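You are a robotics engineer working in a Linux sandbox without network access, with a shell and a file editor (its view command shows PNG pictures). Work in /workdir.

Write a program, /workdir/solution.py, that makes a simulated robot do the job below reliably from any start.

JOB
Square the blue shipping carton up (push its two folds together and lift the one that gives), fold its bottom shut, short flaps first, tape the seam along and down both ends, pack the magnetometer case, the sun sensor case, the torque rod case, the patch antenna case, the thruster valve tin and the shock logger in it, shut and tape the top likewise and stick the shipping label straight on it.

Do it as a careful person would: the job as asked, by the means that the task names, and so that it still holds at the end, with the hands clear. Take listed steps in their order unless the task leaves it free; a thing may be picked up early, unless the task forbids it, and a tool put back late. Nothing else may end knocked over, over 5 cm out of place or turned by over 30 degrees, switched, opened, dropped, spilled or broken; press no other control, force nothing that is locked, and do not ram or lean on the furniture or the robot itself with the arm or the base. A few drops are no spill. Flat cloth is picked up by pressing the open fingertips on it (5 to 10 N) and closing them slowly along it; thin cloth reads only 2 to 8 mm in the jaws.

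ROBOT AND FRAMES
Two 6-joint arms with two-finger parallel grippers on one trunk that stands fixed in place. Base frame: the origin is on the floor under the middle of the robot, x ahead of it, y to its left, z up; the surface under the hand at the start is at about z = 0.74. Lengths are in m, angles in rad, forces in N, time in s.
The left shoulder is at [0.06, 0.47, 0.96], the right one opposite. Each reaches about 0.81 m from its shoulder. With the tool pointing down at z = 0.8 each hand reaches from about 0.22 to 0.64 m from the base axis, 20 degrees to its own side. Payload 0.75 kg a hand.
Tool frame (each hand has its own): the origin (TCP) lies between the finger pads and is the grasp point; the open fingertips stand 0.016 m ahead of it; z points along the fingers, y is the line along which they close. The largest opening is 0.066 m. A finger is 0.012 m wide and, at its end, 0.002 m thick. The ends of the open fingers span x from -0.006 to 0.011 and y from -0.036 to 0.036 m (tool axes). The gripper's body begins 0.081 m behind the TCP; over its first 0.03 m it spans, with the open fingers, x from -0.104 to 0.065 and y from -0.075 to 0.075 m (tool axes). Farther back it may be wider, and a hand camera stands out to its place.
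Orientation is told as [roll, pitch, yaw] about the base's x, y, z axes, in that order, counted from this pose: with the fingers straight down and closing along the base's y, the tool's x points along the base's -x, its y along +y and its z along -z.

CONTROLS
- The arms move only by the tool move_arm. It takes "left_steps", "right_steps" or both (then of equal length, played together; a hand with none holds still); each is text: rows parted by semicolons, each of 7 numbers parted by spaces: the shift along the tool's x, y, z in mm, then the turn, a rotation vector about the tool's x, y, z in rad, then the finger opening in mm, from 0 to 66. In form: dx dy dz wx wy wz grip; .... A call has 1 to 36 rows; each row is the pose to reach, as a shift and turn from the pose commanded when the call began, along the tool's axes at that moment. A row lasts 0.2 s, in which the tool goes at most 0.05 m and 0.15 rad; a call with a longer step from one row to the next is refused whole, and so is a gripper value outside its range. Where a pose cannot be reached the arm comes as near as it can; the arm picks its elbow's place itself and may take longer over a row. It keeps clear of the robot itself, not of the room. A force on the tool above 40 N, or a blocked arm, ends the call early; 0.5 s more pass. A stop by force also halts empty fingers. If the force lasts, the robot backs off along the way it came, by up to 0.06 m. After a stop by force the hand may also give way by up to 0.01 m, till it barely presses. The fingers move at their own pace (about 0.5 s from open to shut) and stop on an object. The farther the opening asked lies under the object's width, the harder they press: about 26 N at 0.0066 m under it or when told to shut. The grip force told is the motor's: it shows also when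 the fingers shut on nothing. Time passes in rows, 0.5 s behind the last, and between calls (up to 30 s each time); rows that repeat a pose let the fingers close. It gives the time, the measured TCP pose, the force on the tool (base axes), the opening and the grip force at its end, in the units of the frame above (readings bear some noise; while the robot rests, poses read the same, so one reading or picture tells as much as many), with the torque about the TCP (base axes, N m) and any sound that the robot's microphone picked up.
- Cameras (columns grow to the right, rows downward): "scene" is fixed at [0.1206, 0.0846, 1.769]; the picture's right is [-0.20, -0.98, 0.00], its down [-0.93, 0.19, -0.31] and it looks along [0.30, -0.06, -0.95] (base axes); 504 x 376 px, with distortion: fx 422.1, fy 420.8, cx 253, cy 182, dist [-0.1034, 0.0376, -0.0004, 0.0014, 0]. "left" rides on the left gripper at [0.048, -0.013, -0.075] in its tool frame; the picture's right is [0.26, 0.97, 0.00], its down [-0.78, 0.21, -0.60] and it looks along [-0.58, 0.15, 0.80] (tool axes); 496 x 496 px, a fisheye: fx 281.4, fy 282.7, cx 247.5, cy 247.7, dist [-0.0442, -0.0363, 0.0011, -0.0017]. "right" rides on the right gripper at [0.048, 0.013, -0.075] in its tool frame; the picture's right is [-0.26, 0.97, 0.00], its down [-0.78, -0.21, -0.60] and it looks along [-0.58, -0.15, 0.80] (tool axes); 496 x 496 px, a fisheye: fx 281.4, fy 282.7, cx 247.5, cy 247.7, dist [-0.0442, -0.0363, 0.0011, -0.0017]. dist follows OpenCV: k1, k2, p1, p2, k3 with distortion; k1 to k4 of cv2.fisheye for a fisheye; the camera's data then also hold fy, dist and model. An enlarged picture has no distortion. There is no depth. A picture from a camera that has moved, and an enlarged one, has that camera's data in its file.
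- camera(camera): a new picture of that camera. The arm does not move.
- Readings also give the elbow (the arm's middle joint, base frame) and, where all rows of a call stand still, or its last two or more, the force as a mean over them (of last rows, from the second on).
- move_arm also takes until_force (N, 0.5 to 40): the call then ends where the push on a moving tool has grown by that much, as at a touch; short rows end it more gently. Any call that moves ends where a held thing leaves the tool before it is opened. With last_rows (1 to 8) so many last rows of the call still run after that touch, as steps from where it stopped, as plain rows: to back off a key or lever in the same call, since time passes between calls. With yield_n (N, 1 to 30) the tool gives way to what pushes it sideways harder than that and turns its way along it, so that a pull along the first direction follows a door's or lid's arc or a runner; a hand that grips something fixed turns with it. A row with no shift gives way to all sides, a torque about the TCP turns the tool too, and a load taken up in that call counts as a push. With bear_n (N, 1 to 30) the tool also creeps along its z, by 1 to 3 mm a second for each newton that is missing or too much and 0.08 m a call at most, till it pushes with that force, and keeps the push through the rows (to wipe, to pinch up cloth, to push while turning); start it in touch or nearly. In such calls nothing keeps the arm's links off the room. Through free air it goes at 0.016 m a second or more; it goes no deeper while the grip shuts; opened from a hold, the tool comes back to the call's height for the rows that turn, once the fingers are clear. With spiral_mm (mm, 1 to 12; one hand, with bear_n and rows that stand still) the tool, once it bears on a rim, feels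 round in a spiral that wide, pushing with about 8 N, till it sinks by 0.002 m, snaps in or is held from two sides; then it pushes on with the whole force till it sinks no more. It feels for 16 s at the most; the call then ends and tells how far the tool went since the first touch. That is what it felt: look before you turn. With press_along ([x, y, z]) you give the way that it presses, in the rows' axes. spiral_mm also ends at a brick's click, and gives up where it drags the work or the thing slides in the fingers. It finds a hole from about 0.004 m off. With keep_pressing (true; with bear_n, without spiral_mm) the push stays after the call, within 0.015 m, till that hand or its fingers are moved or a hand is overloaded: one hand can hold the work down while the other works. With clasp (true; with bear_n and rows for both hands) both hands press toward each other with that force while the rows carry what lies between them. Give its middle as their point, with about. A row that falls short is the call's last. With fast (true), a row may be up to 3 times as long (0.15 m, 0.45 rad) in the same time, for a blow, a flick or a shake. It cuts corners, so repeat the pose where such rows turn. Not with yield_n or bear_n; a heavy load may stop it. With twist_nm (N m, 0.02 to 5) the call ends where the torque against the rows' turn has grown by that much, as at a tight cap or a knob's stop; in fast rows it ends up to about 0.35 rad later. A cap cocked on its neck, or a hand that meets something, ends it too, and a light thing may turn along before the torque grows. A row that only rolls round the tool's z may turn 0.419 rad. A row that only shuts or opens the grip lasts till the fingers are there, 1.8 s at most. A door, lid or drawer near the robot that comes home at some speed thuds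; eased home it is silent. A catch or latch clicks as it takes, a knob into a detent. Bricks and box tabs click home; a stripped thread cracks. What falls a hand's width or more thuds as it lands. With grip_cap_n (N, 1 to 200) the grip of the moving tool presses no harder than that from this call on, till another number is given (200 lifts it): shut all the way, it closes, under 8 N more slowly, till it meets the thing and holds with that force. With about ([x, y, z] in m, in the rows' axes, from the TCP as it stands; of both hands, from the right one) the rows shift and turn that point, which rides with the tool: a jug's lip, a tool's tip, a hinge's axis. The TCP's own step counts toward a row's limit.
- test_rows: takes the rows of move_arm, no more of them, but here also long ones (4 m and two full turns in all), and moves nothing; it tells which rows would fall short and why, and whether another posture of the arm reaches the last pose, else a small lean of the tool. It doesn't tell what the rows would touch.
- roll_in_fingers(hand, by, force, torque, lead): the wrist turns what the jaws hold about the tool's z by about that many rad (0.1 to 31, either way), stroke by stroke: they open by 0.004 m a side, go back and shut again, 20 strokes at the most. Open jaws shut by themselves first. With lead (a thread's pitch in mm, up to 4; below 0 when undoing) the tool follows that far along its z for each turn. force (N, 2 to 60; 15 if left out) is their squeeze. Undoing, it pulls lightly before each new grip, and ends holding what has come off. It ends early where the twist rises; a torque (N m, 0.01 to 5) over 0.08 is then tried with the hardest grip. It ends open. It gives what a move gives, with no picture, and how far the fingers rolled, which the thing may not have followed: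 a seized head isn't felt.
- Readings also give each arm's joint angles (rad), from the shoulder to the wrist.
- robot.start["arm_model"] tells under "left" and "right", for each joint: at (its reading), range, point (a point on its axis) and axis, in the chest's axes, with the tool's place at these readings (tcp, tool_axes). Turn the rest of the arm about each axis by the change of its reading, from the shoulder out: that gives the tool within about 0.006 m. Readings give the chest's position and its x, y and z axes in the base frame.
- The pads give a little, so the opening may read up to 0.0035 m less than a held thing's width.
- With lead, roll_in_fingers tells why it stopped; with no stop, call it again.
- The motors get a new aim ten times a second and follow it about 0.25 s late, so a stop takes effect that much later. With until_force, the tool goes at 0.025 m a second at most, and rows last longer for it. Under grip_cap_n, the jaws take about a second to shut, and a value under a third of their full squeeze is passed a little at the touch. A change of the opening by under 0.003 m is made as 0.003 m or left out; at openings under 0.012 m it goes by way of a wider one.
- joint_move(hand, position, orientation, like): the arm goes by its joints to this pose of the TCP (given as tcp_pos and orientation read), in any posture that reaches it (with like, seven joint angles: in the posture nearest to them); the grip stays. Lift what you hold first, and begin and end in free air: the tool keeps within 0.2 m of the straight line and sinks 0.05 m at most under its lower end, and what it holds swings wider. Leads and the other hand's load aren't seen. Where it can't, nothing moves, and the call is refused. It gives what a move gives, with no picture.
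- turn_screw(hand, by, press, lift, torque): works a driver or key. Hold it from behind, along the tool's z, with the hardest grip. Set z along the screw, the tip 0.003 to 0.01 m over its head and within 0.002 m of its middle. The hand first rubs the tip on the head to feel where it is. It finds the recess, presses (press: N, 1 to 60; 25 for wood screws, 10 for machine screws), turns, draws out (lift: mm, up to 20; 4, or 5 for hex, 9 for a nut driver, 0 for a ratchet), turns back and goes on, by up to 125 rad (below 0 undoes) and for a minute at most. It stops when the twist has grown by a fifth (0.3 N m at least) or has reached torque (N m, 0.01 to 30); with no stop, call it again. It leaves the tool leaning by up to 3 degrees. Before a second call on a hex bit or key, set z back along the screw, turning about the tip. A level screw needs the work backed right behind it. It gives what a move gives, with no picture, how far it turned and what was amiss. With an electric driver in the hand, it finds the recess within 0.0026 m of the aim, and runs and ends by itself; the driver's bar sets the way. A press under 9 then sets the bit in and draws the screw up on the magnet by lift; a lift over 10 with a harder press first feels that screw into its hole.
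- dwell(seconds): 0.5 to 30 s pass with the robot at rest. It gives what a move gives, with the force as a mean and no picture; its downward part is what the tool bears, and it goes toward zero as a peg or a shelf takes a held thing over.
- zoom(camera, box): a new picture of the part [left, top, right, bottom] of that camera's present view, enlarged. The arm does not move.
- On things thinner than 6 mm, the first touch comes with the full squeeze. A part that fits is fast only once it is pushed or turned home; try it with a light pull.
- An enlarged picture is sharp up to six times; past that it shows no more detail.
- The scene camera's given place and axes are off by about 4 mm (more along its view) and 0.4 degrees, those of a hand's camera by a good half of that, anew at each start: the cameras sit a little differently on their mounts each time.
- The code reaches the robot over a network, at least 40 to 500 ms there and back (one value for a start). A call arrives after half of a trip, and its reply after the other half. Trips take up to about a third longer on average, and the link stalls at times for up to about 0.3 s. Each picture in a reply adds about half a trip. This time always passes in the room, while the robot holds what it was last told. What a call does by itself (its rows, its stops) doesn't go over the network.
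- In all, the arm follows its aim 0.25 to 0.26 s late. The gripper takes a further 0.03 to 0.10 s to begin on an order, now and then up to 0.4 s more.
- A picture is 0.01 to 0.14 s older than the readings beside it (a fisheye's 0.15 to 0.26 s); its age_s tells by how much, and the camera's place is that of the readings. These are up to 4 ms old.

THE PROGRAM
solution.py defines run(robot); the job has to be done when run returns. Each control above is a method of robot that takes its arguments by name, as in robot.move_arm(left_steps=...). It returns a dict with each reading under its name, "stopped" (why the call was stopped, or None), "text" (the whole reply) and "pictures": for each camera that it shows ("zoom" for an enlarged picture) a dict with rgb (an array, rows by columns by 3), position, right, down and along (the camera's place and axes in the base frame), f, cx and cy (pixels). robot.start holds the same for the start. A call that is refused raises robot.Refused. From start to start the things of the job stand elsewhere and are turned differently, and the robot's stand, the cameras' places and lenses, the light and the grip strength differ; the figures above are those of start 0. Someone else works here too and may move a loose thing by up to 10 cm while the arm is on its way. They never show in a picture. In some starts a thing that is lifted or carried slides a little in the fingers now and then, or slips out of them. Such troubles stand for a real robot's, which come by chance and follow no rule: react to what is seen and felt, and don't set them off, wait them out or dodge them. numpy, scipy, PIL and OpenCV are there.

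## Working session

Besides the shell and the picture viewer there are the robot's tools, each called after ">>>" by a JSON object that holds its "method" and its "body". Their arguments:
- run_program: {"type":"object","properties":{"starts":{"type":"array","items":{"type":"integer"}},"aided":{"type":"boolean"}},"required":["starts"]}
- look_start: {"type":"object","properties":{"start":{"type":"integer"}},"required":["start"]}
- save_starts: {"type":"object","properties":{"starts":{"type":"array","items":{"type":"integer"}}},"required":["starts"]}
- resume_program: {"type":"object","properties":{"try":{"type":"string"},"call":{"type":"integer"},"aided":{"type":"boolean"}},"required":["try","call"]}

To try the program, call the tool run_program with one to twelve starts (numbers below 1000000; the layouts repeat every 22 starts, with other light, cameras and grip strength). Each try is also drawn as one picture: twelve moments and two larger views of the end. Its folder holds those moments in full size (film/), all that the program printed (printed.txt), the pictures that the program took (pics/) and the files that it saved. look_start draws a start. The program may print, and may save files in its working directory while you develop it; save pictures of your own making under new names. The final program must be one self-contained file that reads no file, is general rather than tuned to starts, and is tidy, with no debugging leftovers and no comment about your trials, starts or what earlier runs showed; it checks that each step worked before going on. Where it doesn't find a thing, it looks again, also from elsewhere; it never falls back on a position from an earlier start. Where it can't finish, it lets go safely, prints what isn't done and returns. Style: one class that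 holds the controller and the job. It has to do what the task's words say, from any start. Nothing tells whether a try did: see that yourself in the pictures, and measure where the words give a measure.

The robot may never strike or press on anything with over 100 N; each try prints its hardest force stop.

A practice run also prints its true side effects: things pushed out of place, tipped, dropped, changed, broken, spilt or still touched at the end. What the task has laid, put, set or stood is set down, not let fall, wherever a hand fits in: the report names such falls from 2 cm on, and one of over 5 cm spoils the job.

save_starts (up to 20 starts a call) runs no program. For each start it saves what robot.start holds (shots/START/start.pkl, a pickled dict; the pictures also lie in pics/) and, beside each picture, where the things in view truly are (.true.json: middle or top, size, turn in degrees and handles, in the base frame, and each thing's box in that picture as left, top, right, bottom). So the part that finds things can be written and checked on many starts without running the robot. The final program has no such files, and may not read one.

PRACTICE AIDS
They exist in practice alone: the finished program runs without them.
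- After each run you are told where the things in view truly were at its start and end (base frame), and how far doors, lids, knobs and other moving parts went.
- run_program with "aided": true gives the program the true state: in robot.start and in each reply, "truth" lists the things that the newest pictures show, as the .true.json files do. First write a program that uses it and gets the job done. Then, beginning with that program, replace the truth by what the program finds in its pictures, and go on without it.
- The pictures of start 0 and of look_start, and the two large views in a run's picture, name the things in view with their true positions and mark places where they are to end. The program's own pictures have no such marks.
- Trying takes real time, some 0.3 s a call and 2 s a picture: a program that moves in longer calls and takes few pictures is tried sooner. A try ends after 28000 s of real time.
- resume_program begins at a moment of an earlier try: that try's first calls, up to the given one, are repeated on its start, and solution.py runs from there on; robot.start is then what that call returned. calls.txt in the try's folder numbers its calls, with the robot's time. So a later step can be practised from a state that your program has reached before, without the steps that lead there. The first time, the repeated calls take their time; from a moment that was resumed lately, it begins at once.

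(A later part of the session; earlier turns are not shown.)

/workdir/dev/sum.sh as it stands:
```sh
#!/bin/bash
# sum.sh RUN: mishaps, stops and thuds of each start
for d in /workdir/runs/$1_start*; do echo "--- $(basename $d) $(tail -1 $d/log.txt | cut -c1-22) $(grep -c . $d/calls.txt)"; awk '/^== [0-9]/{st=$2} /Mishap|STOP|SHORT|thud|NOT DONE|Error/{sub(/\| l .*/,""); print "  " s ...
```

>>> {"method": "run_program", "body": {"starts": [33,35,36,37,38,39,40,41,44,47,50,53], "aided": true}}

```text
start 33: the program ran to its end; ended at 1532 s after 568 calls; force stops 0; side effects: none; picture: runs/104_start33/film.png
truly, at the start (base frame, m): blue shipping carton middle [0.359, 0.024, 0.742], turned -90.0 degrees; magnetometer case middle [0.535, 0.258, 0.754], turned 8.0 degrees; blue shipping carton inside top [0.315, 0.024, 0.828], turned -90.0 degrees; sun sensor case middle [0.304, 0.269, 0.753], turned 49.0 degrees; torque rod case middle [0.592, 0.075, 0.754], turned -15.0 degrees; patch antenna case middle [0.317, 0.369, 0.751], turned -156.0 degrees; thruster valve tin middle [0.58, 0.157, 0.756], turned 120.0 degrees; shock logger middle [0.413, 0.256, 0.75], turned 60.0 degrees; shipping label middle [0.75, -0.351, 0.815], turned -60.0 degrees; blue shipping carton front bottom flap middle [0.265, 0.024, 0.742], turned to 0.0 degrees (shut 90.0, open 0.0); blue shipping carton left bottom flap middle [0.269, 0.059, 0.749], turned to 0.0 degrees (shut 90.0, open 0.0); blue shipping carton back bottom flap middle [0.265, -0.146, 0.752], turned to 0.0 degrees (shut 90.0, open 0.0); blue shipping carton left wall middle [0.359, 0.059, 0.749], turned to 2.0 degrees (shut 90.0, open 0.0); blue shipping carton back wall middle [0.359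, -0.146, 0.752], turned to 178.0 degrees (shut 90.0, open 0.0); blue shipping carton left top flap middle [0.449, 0.058, 0.749], turned to 0.0 degrees (shut 90.0, open 0.0); blue shipping carton front top flap middle [0.453, 0.023, 0.742], turned to 0.0 degrees (shut 90.0, open 0.0)
truly, at the end (base frame, m): blue shipping carton middle [0.393, -0.027, 0.792], turned -32.0 degrees; magnetometer case middle [0.427, -0.11, 0.761], turned 145.0 degrees; blue shipping carton inside top [0.347, -0.101, 0.748], turned -32.0 degrees; sun sensor case middle [0.366, -0.067, 0.758], turned -31.0 degrees; patch antenna case middle [0.297, -0.026, 0.758], turned 63.0 degrees; shock logger middle [0.262, -0.086, 0.757], turned -31.0 degrees; shipping label middle [0.324, -0.133, 0.845], turned 58.0 degrees
truly, parts that move: blue shipping carton front bottom flap turns from 90 (shut) to 0 (open) degrees: 0 at the start, 0 to 90.3 on the way, 90 at the end; blue shipping carton left bottom flap turns from 90 (shut) to 0 (open) degrees: 0 at the start, 0 to 148.9 on the way, 89.7 at the end; blue shipping carton back bottom flap turns from 90 (shut) to 0 (open) degrees: 0 at the start, 0 to 90.3 on the way, 90 at the end; blue shipping carton left wall turns from 90 (shut) to 0 (open) degrees: 2 at the start, 2 to 92.1 on the way, 90.8 at the end; blue shipping carton back wall turns from 90 (shut) to 0 (open) degrees: 178 at the start, 45 to 178 on the way, 89.2 at the end; blue shipping carton left top flap turns from 90 (shut) to 0 (open) degrees: 0 at the start, 0 to 143.6 on the way, 89.9 at the end; blue shipping carton front top flap turns from 90 (shut) to 0 (open) degrees: 0 at the start, 0 to 90.3 on the way, 90.2 at the end; blue shipping carton back top flap turns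 from 90 (shut) to 0 (open) degrees: 0 at the start, -0.6 to 90.3 on the way, 90 at the end

start 35: the program ran to its end; ended at 451 s after 293 calls; force stops 0; side effects: none; picture: runs/104_start35/film.png
truly, at the start (base frame, m): blue shipping carton middle [0.42, -0.145, 0.742], turned -90.0 degrees; magnetometer case middle [0.44, 0.094, 0.754], turned -1.0 degrees; blue shipping carton inside top [0.375, -0.145, 0.828], turned -90.0 degrees; sun sensor case middle [0.282, 0.02, 0.753], turned 94.0 degrees; torque rod case middle [0.677, -0.176, 0.754], turned 80.0 degrees; patch antenna case middle [0.598, -0.082, 0.751], turned 155.0 degrees; thruster valve tin middle [0.552, 0.23, 0.756], turned 157.0 degrees; shock logger middle [0.469, 0.225, 0.75], turned 51.0 degrees; shipping label middle [0.685, -0.55, 0.815], turned -90.0 degrees; blue shipping carton back wall middle [0.42, -0.315, 0.752], turned to 178.0 degrees (shut 90.0, open 0.0); blue shipping carton back bottom flap middle [0.326, -0.315, 0.752], turned to 0.0 degrees (shut 90.0, open 0.0); blue shipping carton front bottom flap middle [0.326, -0.145, 0.742], turned to 0.0 degrees (shut 90.0, open 0.0); blue shipping carton left wall middle [0.42, -0.11, 0.749], turned to 2.0 degrees (shut 90.0, open 0.0); blue shipping carton left bottom flap middle [0.33, -0.11, 0.749], turned to 0.0 degrees (shut 90.0, open 0.0); blue shipping carton back top flap middle [0.514, -0.315, 0.752], turned to 0.0 degrees (shut 90.0, open 0.0); blue shipping carton front top flap middle [0.514, -0.145, 0.742], turned to 0.0 degrees (shut 90.0, open 0.0)
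truly, at the end (base frame, m): blue shipping carton middle [0.427, -0.182, 0.742], turned -94.0 degrees; magnetometer case middle [0.338, 0.251, 0.754], turned -39.0 degrees; blue shipping carton inside top [0.382, -0.179, 0.828], turned -94.0 degrees; sun sensor case middle [0.415, 0.351, 0.753], turned -19.0 degrees; torque rod case middle [0.365, -0.499, 0.754], turned -13.0 degrees; patch antenna case middle [0.606, -0.083, 0.751], turned 163.0 degrees; thruster valve tin middle [0.552, 0.23, 0.756], turned 157.0 degrees; shock logger middle [0.469, 0.225, 0.75], turned 51.0 degrees; shipping label middle [0.685, -0.55, 0.815], turned -90.0 degrees; blue shipping carton right bottom flap middle [0.329, -0.299, 0.828], turned to -0.0 degrees (shut 90.0, open 0.0); red tape gun middle [0.438, -0.568, 0.769], turned 5.0 degrees
truly, parts that move: blue shipping carton back wall turns from 90 (shut) to 0 (open) degrees: 178 at the start, 45 to 178 on the way, 90.8 at the end; blue shipping carton back bottom flap turns from 90 (shut) to 0 (open) degrees: 0 at the start, 0 to 0 on the way, 0 at the end; blue shipping carton front bottom flap turns from 90 (shut) to 0 (open) degrees: 0 at the start, 0 to 0.1 on the way, 0.1 at the end; blue shipping carton left wall turns from 90 (shut) to 0 (open) degrees: 2 at the start, 2 to 89.2 on the way, 89.2 at the end; blue shipping carton left bottom flap turns from 90 (shut) to 0 (open) degrees: 0 at the start, 0 to 0 on the way, 0 at the end; blue shipping carton back top flap turns from 90 (shut) to 0 (open) degrees: 0 at the start, 0 to 0 on the way, 0 at the end; blue shipping carton front top flap turns from 90 (shut) to 0 (open) degrees: 0 at the start, 0 to 0.1 on the way, 0.1 at the end; blue shipping carton left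 top flap turns from 90 (shut) to 0 (open) degrees: 0 at the start, 0 to 0 on the way, 0 at the end
NOT DONE stand it bottom up

start 36: the program ran to its end; ended at 1370 s after 550 calls; force stops 0; side effects: none; picture: runs/104_start36/film.png
truly, at the start (base frame, m): blue shipping carton middle [0.348, 0.043, 0.742], turned -75.0 degrees; magnetometer case middle [0.558, 0.056, 0.754], turned -70.0 degrees; blue shipping carton inside top [0.305, 0.032, 0.828], turned -75.0 degrees; sun sensor case middle [0.383, 0.255, 0.753], turned -149.0 degrees; torque rod case middle [0.477, 0.344, 0.754], turned 107.0 degrees; patch antenna case middle [0.612, 0.172, 0.751], turned -87.0 degrees; thruster valve tin middle [0.632, 0.355, 0.756], turned 150.0 degrees; shock logger middle [0.367, 0.363, 0.75], turned -15.0 degrees; shipping label middle [0.734, -0.352, 0.815], turned -64.0 degrees; blue shipping carton back bottom flap middle [0.301, -0.145, 0.752], turned to 0.0 degrees (shut 90.0, open 0.0); blue shipping carton front bottom flap middle [0.257, 0.019, 0.742], turned to 0.0 degrees (shut 90.0, open 0.0); blue shipping carton left bottom flap middle [0.252, 0.054, 0.749], turned to 0.0 degrees (shut 90.0, open 0.0); blue shipping carton back wall middle [0.391, -0.121, 0.752], turned to 178.0 degrees (shut 90.0, open 0.0); blue shipping carton left wall middle [0.339, 0.077, 0.749], turned to 2.0 degrees (shut 90.0, open 0.0); blue shipping carton left top flap middle [0.426, 0.1, 0.749], turned to 0.0 degrees (shut 90.0, open 0.0); blue shipping carton front top flap middle [0.438, 0.067, 0.742], turned to 0.0 degrees (shut 90.0, open 0.0)
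truly, at the end (base frame, m): blue shipping carton middle [0.394, -0.027, 0.792], turned -31.0 degrees; blue shipping carton inside top [0.349, -0.101, 0.748], turned -31.0 degrees; sun sensor case middle [0.365, -0.064, 0.758], turned 148.0 degrees; torque rod case middle [0.385, -0.161, 0.761], turned 152.0 degrees; patch antenna case middle [0.306, -0.027, 0.758], turned 148.0 degrees; thruster valve tin middle [0.316, -0.12, 0.761], turned 25.0 degrees; shock logger middle [0.266, -0.087, 0.757], turned -29.0 degrees; shipping label middle [0.323, -0.136, 0.846], turned 60.0 degrees
truly, parts that move: blue shipping carton back bottom flap turns from 90 (shut) to 0 (open) degrees: 0 at the start, -0.3 to 90.3 on the way, 90 at the end; blue shipping carton front bottom flap turns from 90 (shut) to 0 (open) degrees: 0 at the start, -0.1 to 90.3 on the way, 90 at the end; blue shipping carton left bottom flap turns from 90 (shut) to 0 (open) degrees: 0 at the start, 0 to 149.9 on the way, 89.7 at the end; blue shipping carton back wall turns from 90 (shut) to 0 (open) degrees: 178 at the start, 45 to 178 on the way, 89.3 at the end; blue shipping carton left wall turns from 90 (shut) to 0 (open) degrees: 2 at the start, 2 to 92.1 on the way, 90.7 at the end; blue shipping carton left top flap turns from 90 (shut) to 0 (open) degrees: 0 at the start, 0 to 143.6 on the way, 89.9 at the end; blue shipping carton front top flap turns from 90 (shut) to 0 (open) degrees: 0 at the start, -0.7 to 90.3 on the way, 90.2 at the end; blue shipping carton back top flap turns from 90 (shut) to 0 (open) degrees: 0 at the start, -3.5 to 90.3 on the way, 89.9 at the end

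start 37: the program ran to its end; ended at 1457 s after 536 calls; force stops 0; side effects: none; picture: runs/104_start37/film.png
truly, at the start (base frame, m): blue shipping carton middle [0.405, 0.02, 0.742], turned -92.0 degrees; magnetometer case middle [0.405, 0.212, 0.754], turned -92.0 degrees; blue shipping carton inside top [0.36, 0.021, 0.828], turned -92.0 degrees; sun sensor case middle [0.32, 0.285, 0.753], turned -23.0 degrees; torque rod case middle [0.588, 0.131, 0.754], turned -102.0 degrees; patch antenna case middle [0.434, 0.302, 0.751], turned -161.0 degrees; thruster valve tin middle [0.58, 0.308, 0.756], turned -88.0 degrees; shock logger middle [0.387, 0.394, 0.75], turned 103.0 degrees; shipping label middle [0.674, -0.364, 0.815], turned -60.0 degrees; blue shipping carton back bottom flap middle [0.306, -0.147, 0.752], turned to 0.0 degrees (shut 90.0, open 0.0); blue shipping carton front bottom flap middle [0.311, 0.023, 0.742], turned to 0.0 degrees (shut 90.0, open 0.0); blue shipping carton left bottom flap middle [0.316, 0.058, 0.749], turned to 0.0 degrees (shut 90.0, open 0.0); blue shipping carton back wall middle [0.4, -0.15, 0.752], turned to 178.0 degrees (shut 90.0, open 0.0); blue shipping carton left wall middle [0.406, 0.055, 0.749], turned to 2.0 degrees (shut 90.0, open 0.0); blue shipping carton left top flap middle [0.496, 0.052, 0.749], turned to 0.0 degrees (shut 90.0, open 0.0); blue shipping carton back top flap middle [0.493, -0.153, 0.752], turned to 0.0 degrees (shut 90.0, open 0.0)
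truly, at the end (base frame, m): blue shipping carton middle [0.394, -0.025, 0.792], turned -32.0 degrees; magnetometer case middle [0.43, -0.106, 0.761], turned -36.0 degrees; sun sensor case middle [0.364, -0.061, 0.758], turned -32.0 degrees; torque rod case middle [0.382, -0.161, 0.761], turned -30.0 degrees; patch antenna case middle [0.296, -0.021, 0.758], turned 155.0 degrees; thruster valve tin middle [0.315, -0.121, 0.761], turned -35.0 degrees; shock logger middle [0.264, -0.083, 0.757], turned -29.0 degrees; shipping label middle [0.321, -0.132, 0.845], turned 59.0 degrees
truly, parts that move: blue shipping carton back bottom flap turns from 90 (shut) to 0 (open) degrees: 0 at the start, 0 to 90.3 on the way, 90 at the end; blue shipping carton front bottom flap turns from 90 (shut) to 0 (open) degrees: 0 at the start, 0 to 90.3 on the way, 90 at the end; blue shipping carton left bottom flap turns from 90 (shut) to 0 (open) degrees: 0 at the start, 0 to 149.3 on the way, 89.7 at the end; blue shipping carton back wall turns from 90 (shut) to 0 (open) degrees: 178 at the start, 45 to 178 on the way, 89.4 at the end; blue shipping carton left wall turns from 90 (shut) to 0 (open) degrees: 2 at the start, 2 to 92.1 on the way, 90.6 at the end; blue shipping carton left top flap turns from 90 (shut) to 0 (open) degrees: 0 at the start, 0 to 143.6 on the way, 89.9 at the end; blue shipping carton back top flap turns from 90 (shut) to 0 (open) degrees: 0 at the start, -0.5 to 90.3 on the way, 90 at the end; blue shipping carton front top flap turns from 90 (shut) to 0 (open) degrees: 0 at the start, 0 to 90.3 on the way, 90.2 at the end

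start 38: the program ran to its end; ended at 392 s after 259 calls; force stops 0; side effects: none; picture: runs/104_start38/film.png
truly, at the start (base frame, m): blue shipping carton middle [0.419, -0.099, 0.742], turned -82.0 degrees; magnetometer case middle [0.435, 0.313, 0.754], turned -99.0 degrees; blue shipping carton inside top [0.375, -0.105, 0.828], turned -82.0 degrees; sun sensor case middle [0.38, 0.136, 0.753], turned -87.0 degrees; torque rod case middle [0.483, 0.124, 0.754], turned 68.0 degrees; patch antenna case middle [0.617, -0.072, 0.751], turned 44.0 degrees; thruster valve tin middle [0.297, 0.206, 0.756], turned -136.0 degrees; shock logger middle [0.641, 0.111, 0.75], turned 110.0 degrees; shipping label middle [0.647, -0.507, 0.815], turned -89.0 degrees; blue shipping carton back bottom flap middle [0.348, -0.28, 0.752], turned to 0.0 degrees (shut 90.0, open 0.0); blue shipping carton back wall middle [0.441, -0.267, 0.752], turned to 178.0 degrees (shut 90.0, open 0.0); blue shipping carton front bottom flap middle [0.326, -0.111, 0.742], turned to 0.0 degrees (shut 90.0, open 0.0); blue shipping carton left bottom flap middle [0.325, -0.076, 0.749], turned to 0.0 degrees (shut 90.0, open 0.0); blue shipping carton left wall middle [0.414, -0.064, 0.749], turned to 2.0 degrees (shut 90.0, open 0.0); blue shipping carton back top flap middle [0.534, -0.255, 0.752], turned to 0.0 degrees (shut 90.0, open 0.0); blue shipping carton front top flap middle [0.512, -0.087, 0.742], turned to 0.0 degrees (shut 90.0, open 0.0)
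truly, at the end (base frame, m): blue shipping carton middle [0.425, -0.134, 0.742], turned -84.0 degrees; magnetometer case middle [0.435, 0.313, 0.754], turned -99.0 degrees; blue shipping carton inside top [0.381, -0.138, 0.828], turned -84.0 degrees; sun sensor case middle [0.538, 0.25, 0.753], turned 156.0 degrees; torque rod case middle [0.565, 0.375, 0.754], turned -11.0 degrees; patch antenna case middle [0.617, -0.072, 0.751], turned 44.0 degrees; thruster valve tin middle [0.297, 0.206, 0.756], turned -136.0 degrees; shock logger middle [0.641, 0.111, 0.75], turned 110.0 degrees; shipping label middle [0.647, -0.507, 0.815], turned -89.0 degrees; red tape gun middle [0.427, -0.591, 0.769], turned 7.0 degrees
truly, parts that move: blue shipping carton back bottom flap turns from 90 (shut) to 0 (open) degrees: 0 at the start, 0 to 0 on the way, 0 at the end; blue shipping carton back wall turns from 90 (shut) to 0 (open) degrees: 178 at the start, 45 to 178 on the way, 90.8 at the end; blue shipping carton front bottom flap turns from 90 (shut) to 0 (open) degrees: 0 at the start, 0 to 0.2 on the way, 0.2 at the end; blue shipping carton left bottom flap turns from 90 (shut) to 0 (open) degrees: 0 at the start, 0 to 0 on the way, 0 at the end; blue shipping carton left wall turns from 90 (shut) to 0 (open) degrees: 2 at the start, 2 to 89.5 on the way, 89.2 at the end; blue shipping carton back top flap turns from 90 (shut) to 0 (open) degrees: 0 at the start, 0 to 0 on the way, 0 at the end; blue shipping carton front top flap turns from 90 (shut) to 0 (open) degrees: 0 at the start, 0 to 0.1 on the way, 0.1 at the end; blue shipping carton left top flap turns from 90 (shut) to 0 (open) degrees: 0 at the start, 0 to 0 on the way, 0 at the end
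NOT DONE stand it bottom up

start 39: the program ran to its end; ended at 551 s after 378 calls; force stops 0; side effects: none; picture: runs/104_start39/film.png
truly, at the start (base frame, m): blue shipping carton middle [0.501, -0.066, 0.742], turned -78.0 degrees; magnetometer case middle [0.482, 0.399, 0.754], turned 148.0 degrees; blue shipping carton inside top [0.457, -0.075, 0.828], turned -78.0 degrees; sun sensor case middle [0.303, 0.098, 0.753], turned -88.0 degrees; torque rod case middle [0.502, 0.192, 0.754], turned 58.0 degrees; patch antenna case middle [0.373, 0.236, 0.751], turned 124.0 degrees; thruster valve tin middle [0.568, 0.302, 0.756], turned -62.0 degrees; shock logger middle [0.382, 0.395, 0.75], turned -60.0 degrees; shipping label middle [0.682, -0.435, 0.815], turned -72.0 degrees; blue shipping carton front bottom flap middle [0.409, -0.086, 0.742], turned to 0.0 degrees (shut 90.0, open 0.0); blue shipping carton left bottom flap middle [0.406, -0.051, 0.749], turned to 0.0 degrees (shut 90.0, open 0.0); blue shipping carton back bottom flap middle [0.444, -0.252, 0.752], turned to 0.0 degrees (shut 90.0, open 0.0); blue shipping carton left wall middle [0.494, -0.032, 0.749], turned to 2.0 degrees (shut 90.0, open 0.0); blue shipping carton back wall middle [0.536, -0.232, 0.752], turned to 178.0 degrees (shut 90.0, open 0.0); blue shipping carton left top flap middle [0.582, -0.013, 0.749], turned to 0.0 degrees (shut 90.0, open 0.0); blue shipping carton front top flap middle [0.593, -0.047, 0.742], turned to 0.0 degrees (shut 90.0, open 0.0)
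truly, at the end (base frame, m): blue shipping carton middle [0.264, -0.002, 0.876], turned -90.0 degrees; magnetometer case middle [0.482, 0.399, 0.754], turned 148.0 degrees; blue shipping carton inside top [0.351, -0.002, 0.921], turned -90.0 degrees; sun sensor case middle [0.469, 0.301, 0.753], turned 158.0 degrees; torque rod case middle [0.547, 0.499, 0.754], turned 4.0 degrees; patch antenna case middle [0.373, 0.236, 0.751], turned 124.0 degrees; thruster valve tin middle [0.568, 0.302, 0.756], turned -62.0 degrees; shock logger middle [0.382, 0.395, 0.75], turned -60.0 degrees; shipping label middle [0.682, -0.435, 0.815], turned -72.0 degrees
truly, parts that move: blue shipping carton front bottom flap turns from 90 (shut) to 0 (open) degrees: 0 at the start, 0 to 0.5 on the way, 0.4 at the end; blue shipping carton left bottom flap turns from 90 (shut) to 0 (open) degrees: 0 at the start, 0 to 149.4 on the way, 90.9 at the end; blue shipping carton back bottom flap turns from 90 (shut) to 0 (open) degrees: 0 at the start, 0 to 0 on the way, 0 at the end; blue shipping carton left wall turns from 90 (shut) to 0 (open) degrees: 2 at the start, 2 to 90.3 on the way, 89.4 at the end; blue shipping carton back wall turns from 90 (shut) to 0 (open) degrees: 178 at the start, 45 to 178 on the way, 90.6 at the end; blue shipping carton left top flap turns from 90 (shut) to 0 (open) degrees: 0 at the start, 0 to 0 on the way, 0 at the end; blue shipping carton front top flap turns from 90 (shut) to 0 (open) degrees: 0 at the start, 0 to 1.4 on the way, 1.4 at the end; blue shipping carton back top flap turns from 90 (shut) to 0 (open) degrees: 0 at the start, -0.7 to 0 on the way, -0.7 at the end
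NOT DONE shut and tape its bottom

start 40: the program ran to its end; ended at 1396 s after 572 calls; force stops 1, the hardest at 41 N; side effects: none; picture: runs/104_start40/film.png
truly, at the start (base frame, m): blue shipping carton middle [0.393, -0.013, 0.742], turned -91.0 degrees; magnetometer case middle [0.471, 0.161, 0.754], turned -173.0 degrees; blue shipping carton inside top [0.349, -0.012, 0.828], turned -91.0 degrees; sun sensor case middle [0.506, 0.271, 0.753], turned 82.0 degrees; torque rod case middle [0.605, 0.142, 0.754], turned 38.0 degrees; patch antenna case middle [0.33, 0.392, 0.751], turned -32.0 degrees; thruster valve tin middle [0.616, 0.33, 0.756], turned -165.0 degrees; shock logger middle [0.383, 0.209, 0.75], turned -49.0 degrees; shipping label middle [0.769, -0.404, 0.815], turned -67.0 degrees; blue shipping carton front bottom flap middle [0.299, -0.011, 0.742], turned to 0.0 degrees (shut 90.0, open 0.0); blue shipping carton left wall middle [0.394, 0.022, 0.749], turned to 2.0 degrees (shut 90.0, open 0.0); blue shipping carton left bottom flap middle [0.304, 0.025, 0.749], turned to 0.0 degrees (shut 90.0, open 0.0); blue shipping carton back wall middle [0.389, -0.182, 0.752], turned to 178.0 degrees (shut 90.0, open 0.0); blue shipping carton back bottom flap middle [0.295, -0.18, 0.752], turned to 0.0 degrees (shut 90.0, open 0.0); blue shipping carton front top flap middle [0.487, -0.015, 0.742], turned to 0.0 degrees (shut 90.0, open 0.0); blue shipping carton left top flap middle [0.484, 0.02, 0.749], turned to 0.0 degrees (shut 90.0, open 0.0)
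truly, at the end (base frame, m): blue shipping carton middle [0.402, -0.027, 0.792], turned -31.0 degrees; magnetometer case middle [0.44, -0.106, 0.761], turned -34.0 degrees; blue shipping carton inside top [0.358, -0.102, 0.748], turned -31.0 degrees; sun sensor case middle [0.373, -0.063, 0.758], turned -31.0 degrees; torque rod case middle [0.395, -0.161, 0.761], turned -27.0 degrees; patch antenna case middle [0.306, -0.026, 0.758], turned -116.0 degrees; thruster valve tin middle [0.325, -0.127, 0.761], turned -109.0 degrees; shock logger middle [0.272, -0.085, 0.757], turned -35.0 degrees; shipping label middle [0.332, -0.133, 0.846], turned 60.0 degrees
truly, parts that move: blue shipping carton front bottom flap turns from 90 (shut) to 0 (open) degrees: 0 at the start, -0.3 to 90.3 on the way, 90 at the end; blue shipping carton left wall turns from 90 (shut) to 0 (open) degrees: 2 at the start, 2 to 92.1 on the way, 90.8 at the end; blue shipping carton left bottom flap turns from 90 (shut) to 0 (open) degrees: 0 at the start, 0 to 148.9 on the way, 89.7 at the end; blue shipping carton back wall turns from 90 (shut) to 0 (open) degrees: 178 at the start, 45 to 178 on the way, 89.2 at the end; blue shipping carton back bottom flap turns from 90 (shut) to 0 (open) degrees: 0 at the start, 0 to 90.3 on the way, 90 at the end; blue shipping carton front top flap turns from 90 (shut) to 0 (open) degrees: 0 at the start, 0 to 90.3 on the way, 90 at the end; blue shipping carton left top flap turns from 90 (shut) to 0 (open) degrees: 0 at the start, 0 to 143.6 on the way, 89.8 at the end; blue shipping carton back top flap turns from 90 (shut) to 0 (open) degrees: 0 at the start, -0.5 to 90.3 on the way, 90 at the end

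start 41: the program ran to its end; ended at 1440 s after 560 calls; force stops 0; side effects: none; picture: runs/104_start41/film.png
truly, at the start (base frame, m): blue shipping carton middle [0.42, 0.055, 0.742], turned -90.0 degrees; magnetometer case middle [0.599, 0.328, 0.754], turned -18.0 degrees; blue shipping carton inside top [0.375, 0.055, 0.828], turned -90.0 degrees; sun sensor case middle [0.32, 0.26, 0.753], turned -2.0 degrees; torque rod case middle [0.616, 0.216, 0.754], turned -130.0 degrees; patch antenna case middle [0.436, 0.402, 0.751], turned 171.0 degrees; thruster valve tin middle [0.58, 0.42, 0.756], turned 146.0 degrees; shock logger middle [0.416, 0.295, 0.75], turned 76.0 degrees; shipping label middle [0.685, -0.35, 0.815], turned -90.0 degrees; blue shipping carton back bottom flap middle [0.326, -0.115, 0.752], turned to 0.0 degrees (shut 90.0, open 0.0); blue shipping carton front bottom flap middle [0.326, 0.055, 0.742], turned to 0.0 degrees (shut 90.0, open 0.0); blue shipping carton left bottom flap middle [0.33, 0.09, 0.749], turned to 0.0 degrees (shut 90.0, open 0.0); blue shipping carton back wall middle [0.42, -0.115, 0.752], turned to 178.0 degrees (shut 90.0, open 0.0); blue shipping carton left wall middle [0.42, 0.09, 0.749], turned to 2.0 degrees (shut 90.0, open 0.0); blue shipping carton back top flap middle [0.514, -0.115, 0.752], turned to 0.0 degrees (shut 90.0, open 0.0); blue shipping carton front top flap middle [0.514, 0.055, 0.742], turned to 0.0 degrees (shut 90.0, open 0.0)
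truly, at the end (base frame, m): blue shipping carton middle [0.396, -0.031, 0.792], turned -33.0 degrees; magnetometer case middle [0.43, -0.109, 0.761], turned 144.0 degrees; blue shipping carton inside top [0.349, -0.104, 0.748], turned -33.0 degrees; sun sensor case middle [0.365, -0.062, 0.758], turned -34.0 degrees; torque rod case middle [0.378, -0.157, 0.761], turned 151.0 degrees; patch antenna case middle [0.298, -0.021, 0.758], turned 153.0 degrees; thruster valve tin middle [0.314, -0.119, 0.762], turned -161.0 degrees; shock logger middle [0.263, -0.078, 0.757], turned 142.0 degrees; shipping label middle [0.325, -0.137, 0.845], turned 57.0 degrees
truly, parts that move: blue shipping carton back bottom flap turns from 90 (shut) to 0 (open) degrees: 0 at the start, 0 to 90.3 on the way, 90 at the end; blue shipping carton front bottom flap turns from 90 (shut) to 0 (open) degrees: 0 at the start, 0 to 90.3 on the way, 90 at the end; blue shipping carton left bottom flap turns from 90 (shut) to 0 (open) degrees: 0 at the start, 0 to 149.6 on the way, 89.7 at the end; blue shipping carton back wall turns from 90 (shut) to 0 (open) degrees: 178 at the start, 45 to 178 on the way, 89.2 at the end; blue shipping carton left wall turns from 90 (shut) to 0 (open) degrees: 2 at the start, 2 to 121.2 on the way, 90.8 at the end; blue shipping carton back top flap turns from 90 (shut) to 0 (open) degrees: 0 at the start, -1 to 90.4 on the way, 90 at the end; blue shipping carton front top flap turns from 90 (shut) to 0 (open) degrees: 0 at the start, -0.2 to 90.4 on the way, 90 at the end; blue shipping carton left top flap turns from 90 (shut) to 0 (open) degrees: 0 at the start, 0 to 143.6 on the way, 89.8 at the end

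start 44: the program ran to its end; ended at 1521 s after 561 calls; force stops 1, the hardest at 46 N; side effects: none; picture: runs/104_start44/film.png
truly, at the start (base frame, m): magnetometer case middle [0.532, 0.235, 0.754], turned -41.0 degrees; blue shipping carton inside top [0.346, -0.013, 0.828], turned -96.0 degrees; sun sensor case middle [0.585, 0.082, 0.753], turned 87.0 degrees; torque rod case middle [0.401, 0.359, 0.754], turned -23.0 degrees; patch antenna case middle [0.442, 0.157, 0.751], turned 100.0 degrees; thruster valve tin middle [0.304, 0.316, 0.756], turned 8.0 degrees; shock logger middle [0.334, 0.212, 0.75], turned 44.0 degrees; shipping label middle [0.658, -0.363, 0.815], turned -92.0 degrees; blue shipping carton back bottom flap middle [0.28, -0.177, 0.752], turned to 0.0 degrees (shut 90.0, open 0.0); blue shipping carton left bottom flap middle [0.305, 0.026, 0.749], turned to 0.0 degrees (shut 90.0, open 0.0); blue shipping carton front bottom flap middle [0.297, -0.008, 0.742], turned to 0.0 degrees (shut 90.0, open 0.0); blue shipping carton back wall middle [0.374, -0.187, 0.752], turned to 178.0 degrees (shut 90.0, open 0.0); blue shipping carton left wall middle [0.394, 0.017, 0.749], turned to 2.0 degrees (shut 90.0, open 0.0); blue shipping carton left top flap middle [0.484, 0.008, 0.749], turned to 0.0 degrees (shut 90.0, open 0.0); blue shipping carton back top flap middle [0.467, -0.196, 0.752], turned to 0.0 degrees (shut 90.0, open 0.0); blue shipping carton front top flap middle [0.484, -0.027, 0.742], turned to 0.0 degrees (shut 90.0, open 0.0)
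truly, at the end (base frame, m): blue shipping carton middle [0.399, -0.031, 0.792], turned -32.0 degrees; magnetometer case middle [0.432, -0.113, 0.761], turned 144.0 degrees; blue shipping carton inside top [0.352, -0.105, 0.748], turned -32.0 degrees; sun sensor case middle [0.365, -0.067, 0.758], turned 148.0 degrees; torque rod case middle [0.388, -0.166, 0.761], turned 151.0 degrees; patch antenna case middle [0.303, -0.028, 0.758], turned 63.0 degrees; thruster valve tin middle [0.32, -0.128, 0.761], turned 65.0 degrees; shock logger middle [0.265, -0.088, 0.757], turned -30.0 degrees; shipping label middle [0.329, -0.136, 0.846], turned 57.0 degrees
truly, parts that move: blue shipping carton back bottom flap turns from 90 (shut) to 0 (open) degrees: 0 at the start, -0.9 to 90.3 on the way, 90 at the end; blue shipping carton left bottom flap turns from 90 (shut) to 0 (open) degrees: 0 at the start, 0 to 148.5 on the way, 89.7 at the end; blue shipping carton front bottom flap turns from 90 (shut) to 0 (open) degrees: 0 at the start, 0 to 90.3 on the way, 90 at the end; blue shipping carton back wall turns from 90 (shut) to 0 (open) degrees: 178 at the start, 45 to 178 on the way, 89.1 at the end; blue shipping carton left wall turns from 90 (shut) to 0 (open) degrees: 2 at the start, 2 to 92.1 on the way, 90.9 at the end; blue shipping carton left top flap turns from 90 (shut) to 0 (open) degrees: 0 at the start, 0 to 143.6 on the way, 89.7 at the end; blue shipping carton back top flap turns from 90 (shut) to 0 (open) degrees: 0 at the start, -1.7 to 90.3 on the way, 89.9 at the end; blue shipping carton front top flap turns from 90 (shut) to 0 (open) degrees: 0 at the start, -0.4 to 90.3 on the way, 90 at the end

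start 47: the program ran to its end; ended at 1522 s after 563 calls; force stops 0; side effects: none; picture: runs/104_start47/film.png
truly, at the start (base frame, m): blue shipping carton middle [0.47, 0.005, 0.742], turned -90.0 degrees; magnetometer case middle [0.64, 0.16, 0.754], turned -96.0 degrees; blue shipping carton inside top [0.425, 0.005, 0.828], turned -90.0 degrees; sun sensor case middle [0.371, 0.182, 0.753], turned 134.0 degrees; torque rod case middle [0.575, 0.305, 0.754], turned 88.0 degrees; patch antenna case middle [0.5, 0.313, 0.751], turned -145.0 degrees; thruster valve tin middle [0.651, 0.271, 0.756], turned 103.0 degrees; shock logger middle [0.383, 0.393, 0.75], turned -32.0 degrees; shipping label middle [0.735, -0.4, 0.815], turned -90.0 degrees; blue shipping carton left bottom flap middle [0.38, 0.04, 0.749], turned to 0.0 degrees (shut 90.0, open 0.0); blue shipping carton left wall middle [0.47, 0.04, 0.749], turned to 2.0 degrees (shut 90.0, open 0.0); blue shipping carton front bottom flap middle [0.376, 0.005, 0.742], turned to 0.0 degrees (shut 90.0, open 0.0); blue shipping carton back bottom flap middle [0.376, -0.165, 0.752], turned to 0.0 degrees (shut 90.0, open 0.0); blue shipping carton left top flap middle [0.56, 0.04, 0.749], turned to 0.0 degrees (shut 90.0, open 0.0); blue shipping carton front top flap middle [0.564, 0.005, 0.742], turned to 0.0 degrees (shut 90.0, open 0.0); blue shipping carton back wall middle [0.47, -0.165, 0.752], turned to 178.0 degrees (shut 90.0, open 0.0)
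truly, at the end (base frame, m): blue shipping carton middle [0.417, -0.029, 0.792], turned -28.0 degrees; magnetometer case middle [0.46, -0.108, 0.761], turned -33.0 degrees; blue shipping carton inside top [0.376, -0.105, 0.748], turned -28.0 degrees; sun sensor case middle [0.389, -0.067, 0.758], turned 151.0 degrees; torque rod case middle [0.416, -0.164, 0.761], turned 151.0 degrees; patch antenna case middle [0.322, -0.029, 0.758], turned -114.0 degrees; thruster valve tin middle [0.338, -0.122, 0.762], turned 71.0 degrees; shock logger middle [0.288, -0.092, 0.757], turned 153.0 degrees; shipping label middle [0.351, -0.138, 0.845], turned 62.0 degrees
truly, parts that move: blue shipping carton left bottom flap turns from 90 (shut) to 0 (open) degrees: 0 at the start, 0 to 150.6 on the way, 89.7 at the end; blue shipping carton left wall turns from 90 (shut) to 0 (open) degrees: 2 at the start, 2 to 92.1 on the way, 91 at the end; blue shipping carton front bottom flap turns from 90 (shut) to 0 (open) degrees: 0 at the start, -0.9 to 90.3 on the way, 90 at the end; blue shipping carton back bottom flap turns from 90 (shut) to 0 (open) degrees: 0 at the start, -0.9 to 90.3 on the way, 90 at the end; blue shipping carton left top flap turns from 90 (shut) to 0 (open) degrees: 0 at the start, 0 to 143.6 on the way, 89.9 at the end; blue shipping carton front top flap turns from 90 (shut) to 0 (open) degrees: 0 at the start, -0.2 to 90.3 on the way, 90.2 at the end; blue shipping carton back wall turns from 90 (shut) to 0 (open) degrees: 178 at the start, 45 to 178 on the way, 89 at the end; blue shipping carton back top flap turns from 90 (shut) to 0 (open) degrees: 0 at the start, -0.5 to 90.3 on the way, 90 at the end

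start 50: the program ran to its end; ended at 1477 s after 601 calls; force stops 0; side effects: none; picture: runs/104_start50/film.png
truly, at the start (base frame, m): blue shipping carton middle [0.423, 0.058, 0.742], turned -85.0 degrees; magnetometer case middle [0.492, 0.458, 0.754], turned 11.0 degrees; blue shipping carton inside top [0.379, 0.054, 0.828], turned -85.0 degrees; sun sensor case middle [0.303, 0.261, 0.753], turned 77.0 degrees; torque rod case middle [0.519, 0.311, 0.754], turned -170.0 degrees; patch antenna case middle [0.646, 0.377, 0.751], turned 22.0 degrees; thruster valve tin middle [0.382, 0.253, 0.756], turned -108.0 degrees; shock logger middle [0.355, 0.379, 0.75], turned -54.0 degrees; shipping label middle [0.76, -0.315, 0.815], turned -128.0 degrees; blue shipping carton front bottom flap middle [0.33, 0.05, 0.742], turned to 0.0 degrees (shut 90.0, open 0.0); blue shipping carton left bottom flap middle [0.33, 0.085, 0.749], turned to 0.0 degrees (shut 90.0, open 0.0); blue shipping carton back bottom flap middle [0.344, -0.119, 0.752], turned to 0.0 degrees (shut 90.0, open 0.0); blue shipping carton left wall middle [0.42, 0.093, 0.749], turned to 2.0 degrees (shut 90.0, open 0.0); blue shipping carton back wall middle [0.438, -0.111, 0.752], turned to 178.0 degrees (shut 90.0, open 0.0); blue shipping carton left top flap middle [0.51, 0.101, 0.749], turned to 0.0 degrees (shut 90.0, open 0.0); blue shipping carton front top flap middle [0.517, 0.066, 0.742], turned to 0.0 degrees (shut 90.0, open 0.0)
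truly, at the end (base frame, m): blue shipping carton middle [0.391, -0.024, 0.792], turned -32.0 degrees; magnetometer case middle [0.424, -0.103, 0.761], turned 143.0 degrees; blue shipping carton inside top [0.345, -0.097, 0.748], turned -32.0 degrees; sun sensor case middle [0.364, -0.057, 0.758], turned -32.0 degrees; torque rod case middle [0.377, -0.162, 0.761], turned -30.0 degrees; patch antenna case middle [0.296, -0.017, 0.758], turned -117.0 degrees; thruster valve tin middle [0.312, -0.123, 0.759], turned -49.0 degrees; shock logger middle [0.261, -0.081, 0.757], turned 152.0 degrees; shipping label middle [0.322, -0.126, 0.846], turned 56.0 degrees
truly, parts that move: blue shipping carton front bottom flap turns from 90 (shut) to 0 (open) degrees: 0 at the start, -0.9 to 90.4 on the way, 90 at the end; blue shipping carton left bottom flap turns from 90 (shut) to 0 (open) degrees: 0 at the start, 0 to 151.4 on the way, 89.7 at the end; blue shipping carton back bottom flap turns from 90 (shut) to 0 (open) degrees: 0 at the start, -0.4 to 90.3 on the way, 90 at the end; blue shipping carton left wall turns from 90 (shut) to 0 (open) degrees: 2 at the start, 2 to 100.4 on the way, 90.8 at the end; blue shipping carton back wall turns from 90 (shut) to 0 (open) degrees: 178 at the start, 45 to 178 on the way, 89.2 at the end; blue shipping carton left top flap turns from 90 (shut) to 0 (open) degrees: 0 at the start, 0 to 143.6 on the way, 89.9 at the end; blue shipping carton front top flap turns from 90 (shut) to 0 (open) degrees: 0 at the start, 0 to 90.3 on the way, 90.2 at the end; blue shipping carton back top flap turns from 90 (shut) to 0 (open) degrees: 0 at the start, -2.9 to 90.3 on the way, 89.9 at the end

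start 53: the program ran to its end; ended at 720 s after 274 calls; force stops 0; side effects: none; picture: runs/104_start53/film.png
truly, at the start (base frame, m): blue shipping carton middle [0.349, -0.078, 0.742], turned -73.0 degrees; magnetometer case middle [0.572, -0.044, 0.754], turned -29.0 degrees; blue shipping carton inside top [0.306, -0.091, 0.828], turned -73.0 degrees; sun sensor case middle [0.438, 0.152, 0.753], turned 23.0 degrees; torque rod case middle [0.387, 0.322, 0.754], turned -88.0 degrees; patch antenna case middle [0.525, 0.33, 0.751], turned 83.0 degrees; thruster valve tin middle [0.591, 0.186, 0.756], turned 72.0 degrees; shock logger middle [0.433, 0.23, 0.75], turned 7.0 degrees; shipping label middle [0.687, -0.4, 0.815], turned -109.0 degrees; blue shipping carton left wall middle [0.338, -0.044, 0.749], turned to 2.0 degrees (shut 90.0, open 0.0); blue shipping carton left bottom flap middle [0.252, -0.07, 0.749], turned to 0.0 degrees (shut 90.0, open 0.0); blue shipping carton front bottom flap middle [0.259, -0.105, 0.742], turned to 0.0 degrees (shut 90.0, open 0.0); blue shipping carton left top flap middle [0.425, -0.019, 0.749], turned to 0.0 degrees (shut 90.0, open 0.0); blue shipping carton front top flap middle [0.438, -0.051, 0.742], turned to 0.0 degrees (shut 90.0, open 0.0); blue shipping carton back wall middle [0.397, -0.241, 0.752], turned to 178.0 degrees (shut 90.0, open 0.0); blue shipping carton back bottom flap middle [0.307, -0.268, 0.752], turned to 0.0 degrees (shut 90.0, open 0.0)
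truly, at the end (base frame, m): blue shipping carton middle [0.292, -0.21, 0.876], turned -44.0 degrees; magnetometer case middle [0.569, -0.132, 0.754], turned -28.0 degrees; blue shipping carton inside top [0.352, -0.147, 0.921], turned -44.0 degrees; sun sensor case middle [0.314, 0.226, 0.753], turned -44.0 degrees; torque rod case middle [0.387, 0.322, 0.754], turned -88.0 degrees; patch antenna case middle [0.525, 0.33, 0.751], turned 83.0 degrees; thruster valve tin middle [0.591, 0.186, 0.756], turned 72.0 degrees; shock logger middle [0.433, 0.23, 0.75], turned 7.0 degrees; shipping label middle [0.687, -0.4, 0.815], turned -109.0 degrees; red tape gun middle [0.43, -0.48, 0.769], turned 15.0 degrees
truly, parts that move: blue shipping carton left wall turns from 90 (shut) to 0 (open) degrees: 2 at the start, 2 to 92.1 on the way, 91.9 at the end; blue shipping carton left bottom flap turns from 90 (shut) to 0 (open) degrees: 0 at the start, 0 to 150.3 on the way, 91.2 at the end; blue shipping carton front bottom flap turns from 90 (shut) to 0 (open) degrees: 0 at the start, -0.9 to 90.3 on the way, 90.2 at the end; blue shipping carton left top flap turns from 90 (shut) to 0 (open) degrees: 0 at the start, 0 to 0 on the way, 0 at the end; blue shipping carton front top flap turns from 90 (shut) to 0 (open) degrees: 0 at the start, 0 to 3 on the way, 0.4 at the end; blue shipping carton back wall turns from 90 (shut) to 0 (open) degrees: 178 at the start, 45 to 178 on the way, 88.1 at the end; blue shipping carton back bottom flap turns from 90 (shut) to 0 (open) degrees: 0 at the start, -0.9 to 90.3 on the way, 90.3 at the end; blue shipping carton back top flap turns from 90 (shut) to 0 (open) degrees: 0 at the start, -1.1 to 1.9 on the way, 1.9 at the end
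NOT DONE turn the carton over
```

```bash
cd /workdir; dev/sum.sh 104; grep -h UPPER runs/104_start*/log.txt | awk '{print $2,$4,$5,$6}' | tr '\n' ';'
```

```text
--- 104_start33 [568] t=1532 end | l [ 568
--- 104_start35 [293] t=451 end | l [0 293
  4: Mishap: the patch antenna case is nowhere to be seen.
  4: Mishap: the patch antenna case is nowhere to be seen.
  4: Mishap: the patch antenna case is nowhere to be seen.
  4: Mishap: the patch antenna case is nowhere to be seen.
  4: NOT DONE stand it bottom up
--- 104_start36 [550] t=1370 end | l [ 550
--- 104_start37 [536] t=1457 end | l [ 536
--- 104_start38 [259] t=392 end | l [0 259
  4: Mishap: the patch antenna case is nowhere to be seen.
  4: Mishap: the patch antenna case is nowhere to be seen.
  4: Mishap: the patch antenna case is nowhere to be seen.
  4: Mishap: the patch antenna case is nowhere to be seen.
  4: NOT DONE stand it bottom up
--- 104_start39 [378] t=551 end | l [0 378
  5: Mishap: the patch antenna case is nowhere to be seen.
  5: Mishap: the patch antenna case is nowhere to be seen.
  5: Mishap: the patch antenna case is nowhere to be seen.
  5: Mishap: the patch antenna case is nowhere to be seen.
  5: NOT DONE shut and tape its bottom
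--- 104_start40 [572] t=1396 end | l [ 572
  3: [72] t=122 STOP stopped in row 11 (right hand): the force on the tool passed its limit at 41 N (the readings are fro 
  10: Mishap: the fingers don't get round the torque rod case.
--- 104_start41 [560] t=1440 end | l [ 560
--- 104_start44 [561] t=1521 end | l [ 561
  3: [69] t=135 STOP stopped in row 10 (right hand): the force on the tool passed its limit at 46 N (the readings are fro 
  11: Mishap: the patch antenna case isn't between the fingers.
--- 104_start47 [563] t=1522 end | l [ 563
--- 104_start50 [601] t=1477 end | l [ 601
  7: SHORT 286 ["left hand out of reach, approached as far as the arm can: row 18 (row 18: the arm can't take that pose from this posture; short by 0.006 m and 0.017 rad)"]
  7: Mishap: the left hand was stopped on its way.
  7: SHORT 299 ["left hand out of reach, approached as far as the arm can: row 20 (row 20: the arm can't take that pose from this posture; short by 0.009 m and 0.035 rad)"]
  7: Mishap: the left hand was stopped on its way.
  8: [335] t=839 STOP stopped in row 7 (left hand): the held thing left the tool; the commanded pose is now the measured o 
  8: Mishap: the magnetometer case slipped out of the left hand.
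--- 104_start53 [274] t=719 end | l [0 274
  7: Mishap: the right hand can't reach [ 0.57 -0.14  0.76].
  7: Mishap: the right hand can't reach [ 0.57 -0.14  0.76].
  7: Mishap: the right hand can't reach [ 0.57 -0.13  0.75].
  7: Mishap: the right hand can't reach [ 0.57 -0.14  0.76].
  7: NOT DONE turn the carton over
0 0 [0.0, 0.094];1 1 [0.0, 0.0];0 0 [0.0, 0.099];1 1 [0.0, 0.0];0 0 [0.0, 0.094];1 1 [0.0, 0.0];0 0 [0.0, 0.09];1 1 [0.0, 0.0];0 0 [0.0, 0.095];1 1 [0.0, 0.0];0 0 [0.0, 0.094];1 1 [0.0, 0.0];0 0 [0.0, 0.096];1 1 [0.0, 0.0];1 1 [0.0, 0.0];
```

```bash
cd /workdir; for s in 35 39; do echo "=== $s"; awk '/^== [45]/{p=1} p' runs/104_start$s/log.txt | grep -v "^\[" | cut -c1-150 | awk '/fit patch|Mishap/' | head -24; done; echo; awk '/^== 7/{p=1} p' runs/104_start53/log.txt | cut -c1-190 | head -36
```

```text
=== 35
  [161] fit patch scene 0.54 [ 0.6   -0.083  0.751] 154.8  
  [162] fit patch scene 0.43 [ 0.604 -0.081  0.751] 161.6  
  [164] fit patch scene 0.34 [ 0.743 -0.117  0.751] -108.4  
  [165] fit patch scene 0.41 [ 0.604 -0.081  0.751] 163.0  
  [166] fit patch scene 0.18 [ 0.727 -0.074  0.751] 173.0  
  [168] fit patch scene 0.33 [ 0.748 -0.118  0.751] -109.2  
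  [169] fit patch scene 0.43 [ 0.604 -0.081  0.751] 163.0  
  [170] fit patch scene 0.27 [ 0.572 -0.065  0.751] 174.1  
  [177] fit patch scene 0.32 [ 0.743 -0.118  0.751] -106.5  
  [178] fit patch scene 0.27 [ 0.757 -0.085  0.751] 148.4  
  [179] fit patch scene 0.42 [ 0.686 -0.514  0.751] 178.8  
  [180] fit patch scene 0.41 [ 0.604 -0.081  0.751] 163.0  
  [188] fit patch right 0.37 [ 0.758 -0.098  0.751] -132.3  [ 0.4  0.  -0.1 -0.3 -0.2 -1.7]
  [190] fit patch right 0.10 [ 0.754 -0.234  0.751] 162.0  [ 0.4  0.  -0.1 -0.4 -0.2 -1.7]
  [192] fit patch right 0.16 [ 0.752 -0.118  0.751] -143.7  [ 0.4 -0.  -0.1 -0.3 -0.2 -1.7]
Mishap: the patch antenna case is nowhere to be seen.
  [195] fit patch scene 0.47 [ 0.6   -0.082  0.751] 154.9  
  [196] fit patch scene 0.43 [ 0.604 -0.081  0.751] 161.6  
  [198] fit patch scene 0.32 [ 0.747 -0.119  0.751] -109.4  
  [199] fit patch scene 0.43 [ 0.604 -0.081  0.751] 162.9  
  [200] fit patch scene 0.27 [ 0.572 -0.065  0.751] 171.8  
  [202] fit patch scene 0.34 [ 0.743 -0.117  0.751] -108.3  
  [203] fit patch scene 0.44 [ 0.604 -0.081  0.751] 162.9  
  [204] fit patch scene 0.29 [ 0.572 -0.065  0.751] 172.7  
=== 39
  [128] fit patch scene 0.69 [0.373 0.239 0.751] 32.9  
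  [160] fit patch scene 0.00 [0.372 0.237 0.751] 32.6  
  [184] fit patch scene 0.12 [0.377 0.231 0.751] 29.8  
  [186] fit patch scene 0.39 [0.448 0.196 0.751] 89.5  
  [187] fit patch scene 0.37 [0.375 0.198 0.751] -179.5  
  [188] fit patch scene 0.27 [0.504 0.198 0.751] 168.1  
  [191] fit patch scene 0.38 [0.448 0.196 0.751] 88.4  
  [192] fit patch scene 0.35 [0.374 0.235 0.751] -178.4  
  [193] fit patch scene 0.25 [0.504 0.197 0.751] 170.4  
  [200] fit patch scene 0.38 [ 0.26  -0.088  0.751] 158.2  
  [201] fit patch scene 0.39 [ 0.695 -0.467  0.751] -168.4  
  [202] fit patch scene 0.39 [ 0.674 -0.396  0.751] -157.7  
  [203] fit patch scene 0.29 [ 0.628 -0.42   0.751] 119.8  
  [208] fit patch left 0.53 [0.365 0.238 0.751] 33.3  [ 1.1 -0.3  0.6 -2.2  1.1  1.1]
  [210] fit patch left 0.17 [0.23  0.15  0.751] 86.2  [ 1.  -0.3  0.6 -2.2  1.1  1. ]
  [212] fit patch left 0.19 [0.355 0.233 0.751] 33.8  [ 1.  -0.3  0.8 -2.4  1.1  1.1]
Mishap: the patch antenna case is nowhere to be seen.
  [215] fit patch scene 0.00 [0.372 0.237 0.751] 32.6  
  [239] fit patch scene 0.13 [0.378 0.231 0.751] 30.6  
  [241] fit patch scene 0.38 [0.448 0.196 0.751] 87.9  
  [242] fit patch scene 0.34 [0.375 0.198 0.751] -179.4  
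  [243] fit patch scene 0.25 [0.504 0.198 0.751] 167.1  
  [246] fit patch scene 0.37 [0.448 0.196 0.751] 88.2  
  [247] fit patch scene 0.36 [0.375 0.198 0.751] -179.6  

== 7 turn the carton over
  [245] fit magnetometer scene 0.48 [ 0.569 -0.136  0.754] 150.8  
  [246] fit magnetometer scene 0.90 [ 0.569 -0.136  0.754] 151.1  
  [245] fit sun scene 1.00 [0.317 0.223 0.753] -44.7  
  [245] fit torque scene 0.52 [0.389 0.319 0.754] 91.2  
  [247] fit torque scene 0.91 [0.391 0.319 0.754] 91.5  
  [245] fit patch scene 0.59 [0.527 0.325 0.751] 83.1  
  [245] fit thruster scene 0.71 [0.587 0.18  0.756] 0.0  
  [245] fit shock scene 1.00 [0.436 0.226 0.75 ] 7.7  
  [245] fit tape scene 0.89 [ 0.43  -0.482  0.769] 14.5  
  easiest take the magnetometer case ['T', 0.05, 12] {'r': (0.15, [0.4, 1.1, 0.6, 0.3, 1.5, 0.9])}
  [250] fit magnetometer right 1.00 [ 0.572 -0.134  0.754] 151.6  [-0.2  0.   0.5  0.2 -1.2 -0.3]
Mishap: the right hand can't reach [ 0.57 -0.14  0.76].
  [252] fit magnetometer scene 0.39 [ 0.57  -0.135  0.754] 151.9  
  [253] fit magnetometer scene 0.90 [ 0.569 -0.136  0.754] 151.0  
  [252] fit sun scene 1.00 [0.317 0.224 0.753] -44.6  
  [252] fit torque scene 0.57 [0.39  0.319 0.754] 91.6  
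  [252] fit patch scene 0.59 [0.527 0.326 0.751] 83.2  
  [252] fit thruster scene 0.68 [0.587 0.181 0.756] 0.0  
  [252] fit shock scene 1.00 [0.436 0.226 0.75 ] 7.6  
  [252] fit tape scene 0.88 [ 0.43  -0.482  0.769] 14.7  
  easiest take the magnetometer case ['T', 0.05, 12] {'r': (0.15, [0.4, 1.1, 0.6, 0.3, 1.5, 0.9])}
  [256] fit magnetometer right 1.00 [ 0.572 -0.134  0.754] 151.7  [-0.2  0.1  0.4  0.2 -1.2 -0.3]
Mishap: the right hand can't reach [ 0.57 -0.14  0.76].
  [258] fit magnetometer scene 0.41 [ 0.57  -0.135  0.754] 151.7  
  [259] fit magnetometer scene 0.90 [ 0.569 -0.136  0.754] 151.2  
  [258] fit sun scene 1.00 [0.317 0.224 0.753] -44.5  
  [258] fit torque scene 0.54 [0.39  0.319 0.754] 91.0  
  [260] fit torque scene 0.88 [0.391 0.32  0.754] 91.6  
  [258] fit patch scene 0.59 [0.527 0.326 0.751] 82.9  
  [258] fit thruster scene 0.63 [0.587 0.181 0.756] 0.0  
  [258] fit shock scene 1.00 [0.436 0.226 0.75 ] 7.6  
  [258] fit tape scene 0.90 [ 0.43  -0.482  0.769] 14.7  
  easiest take the magnetometer case ['T', 0.05, 12] {'r': (0.14, [0.4, 1.1, 0.6, -2.8, -1.5, -2.2])}
  [264] fit magnetometer right 1.00 [ 0.571 -0.135  0.754] 151.7  [-0.2  0.1  0.4  0.2 -1.4 -0.3]
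[265] t=689 mv | l [0.148 0.608 1.042] e[-2 -3 -1] F[0 0 0] g39.9 | r [ 0.573 -0.136  0.768] e[1 2 3] F[-6 -4  2] g66.0
```

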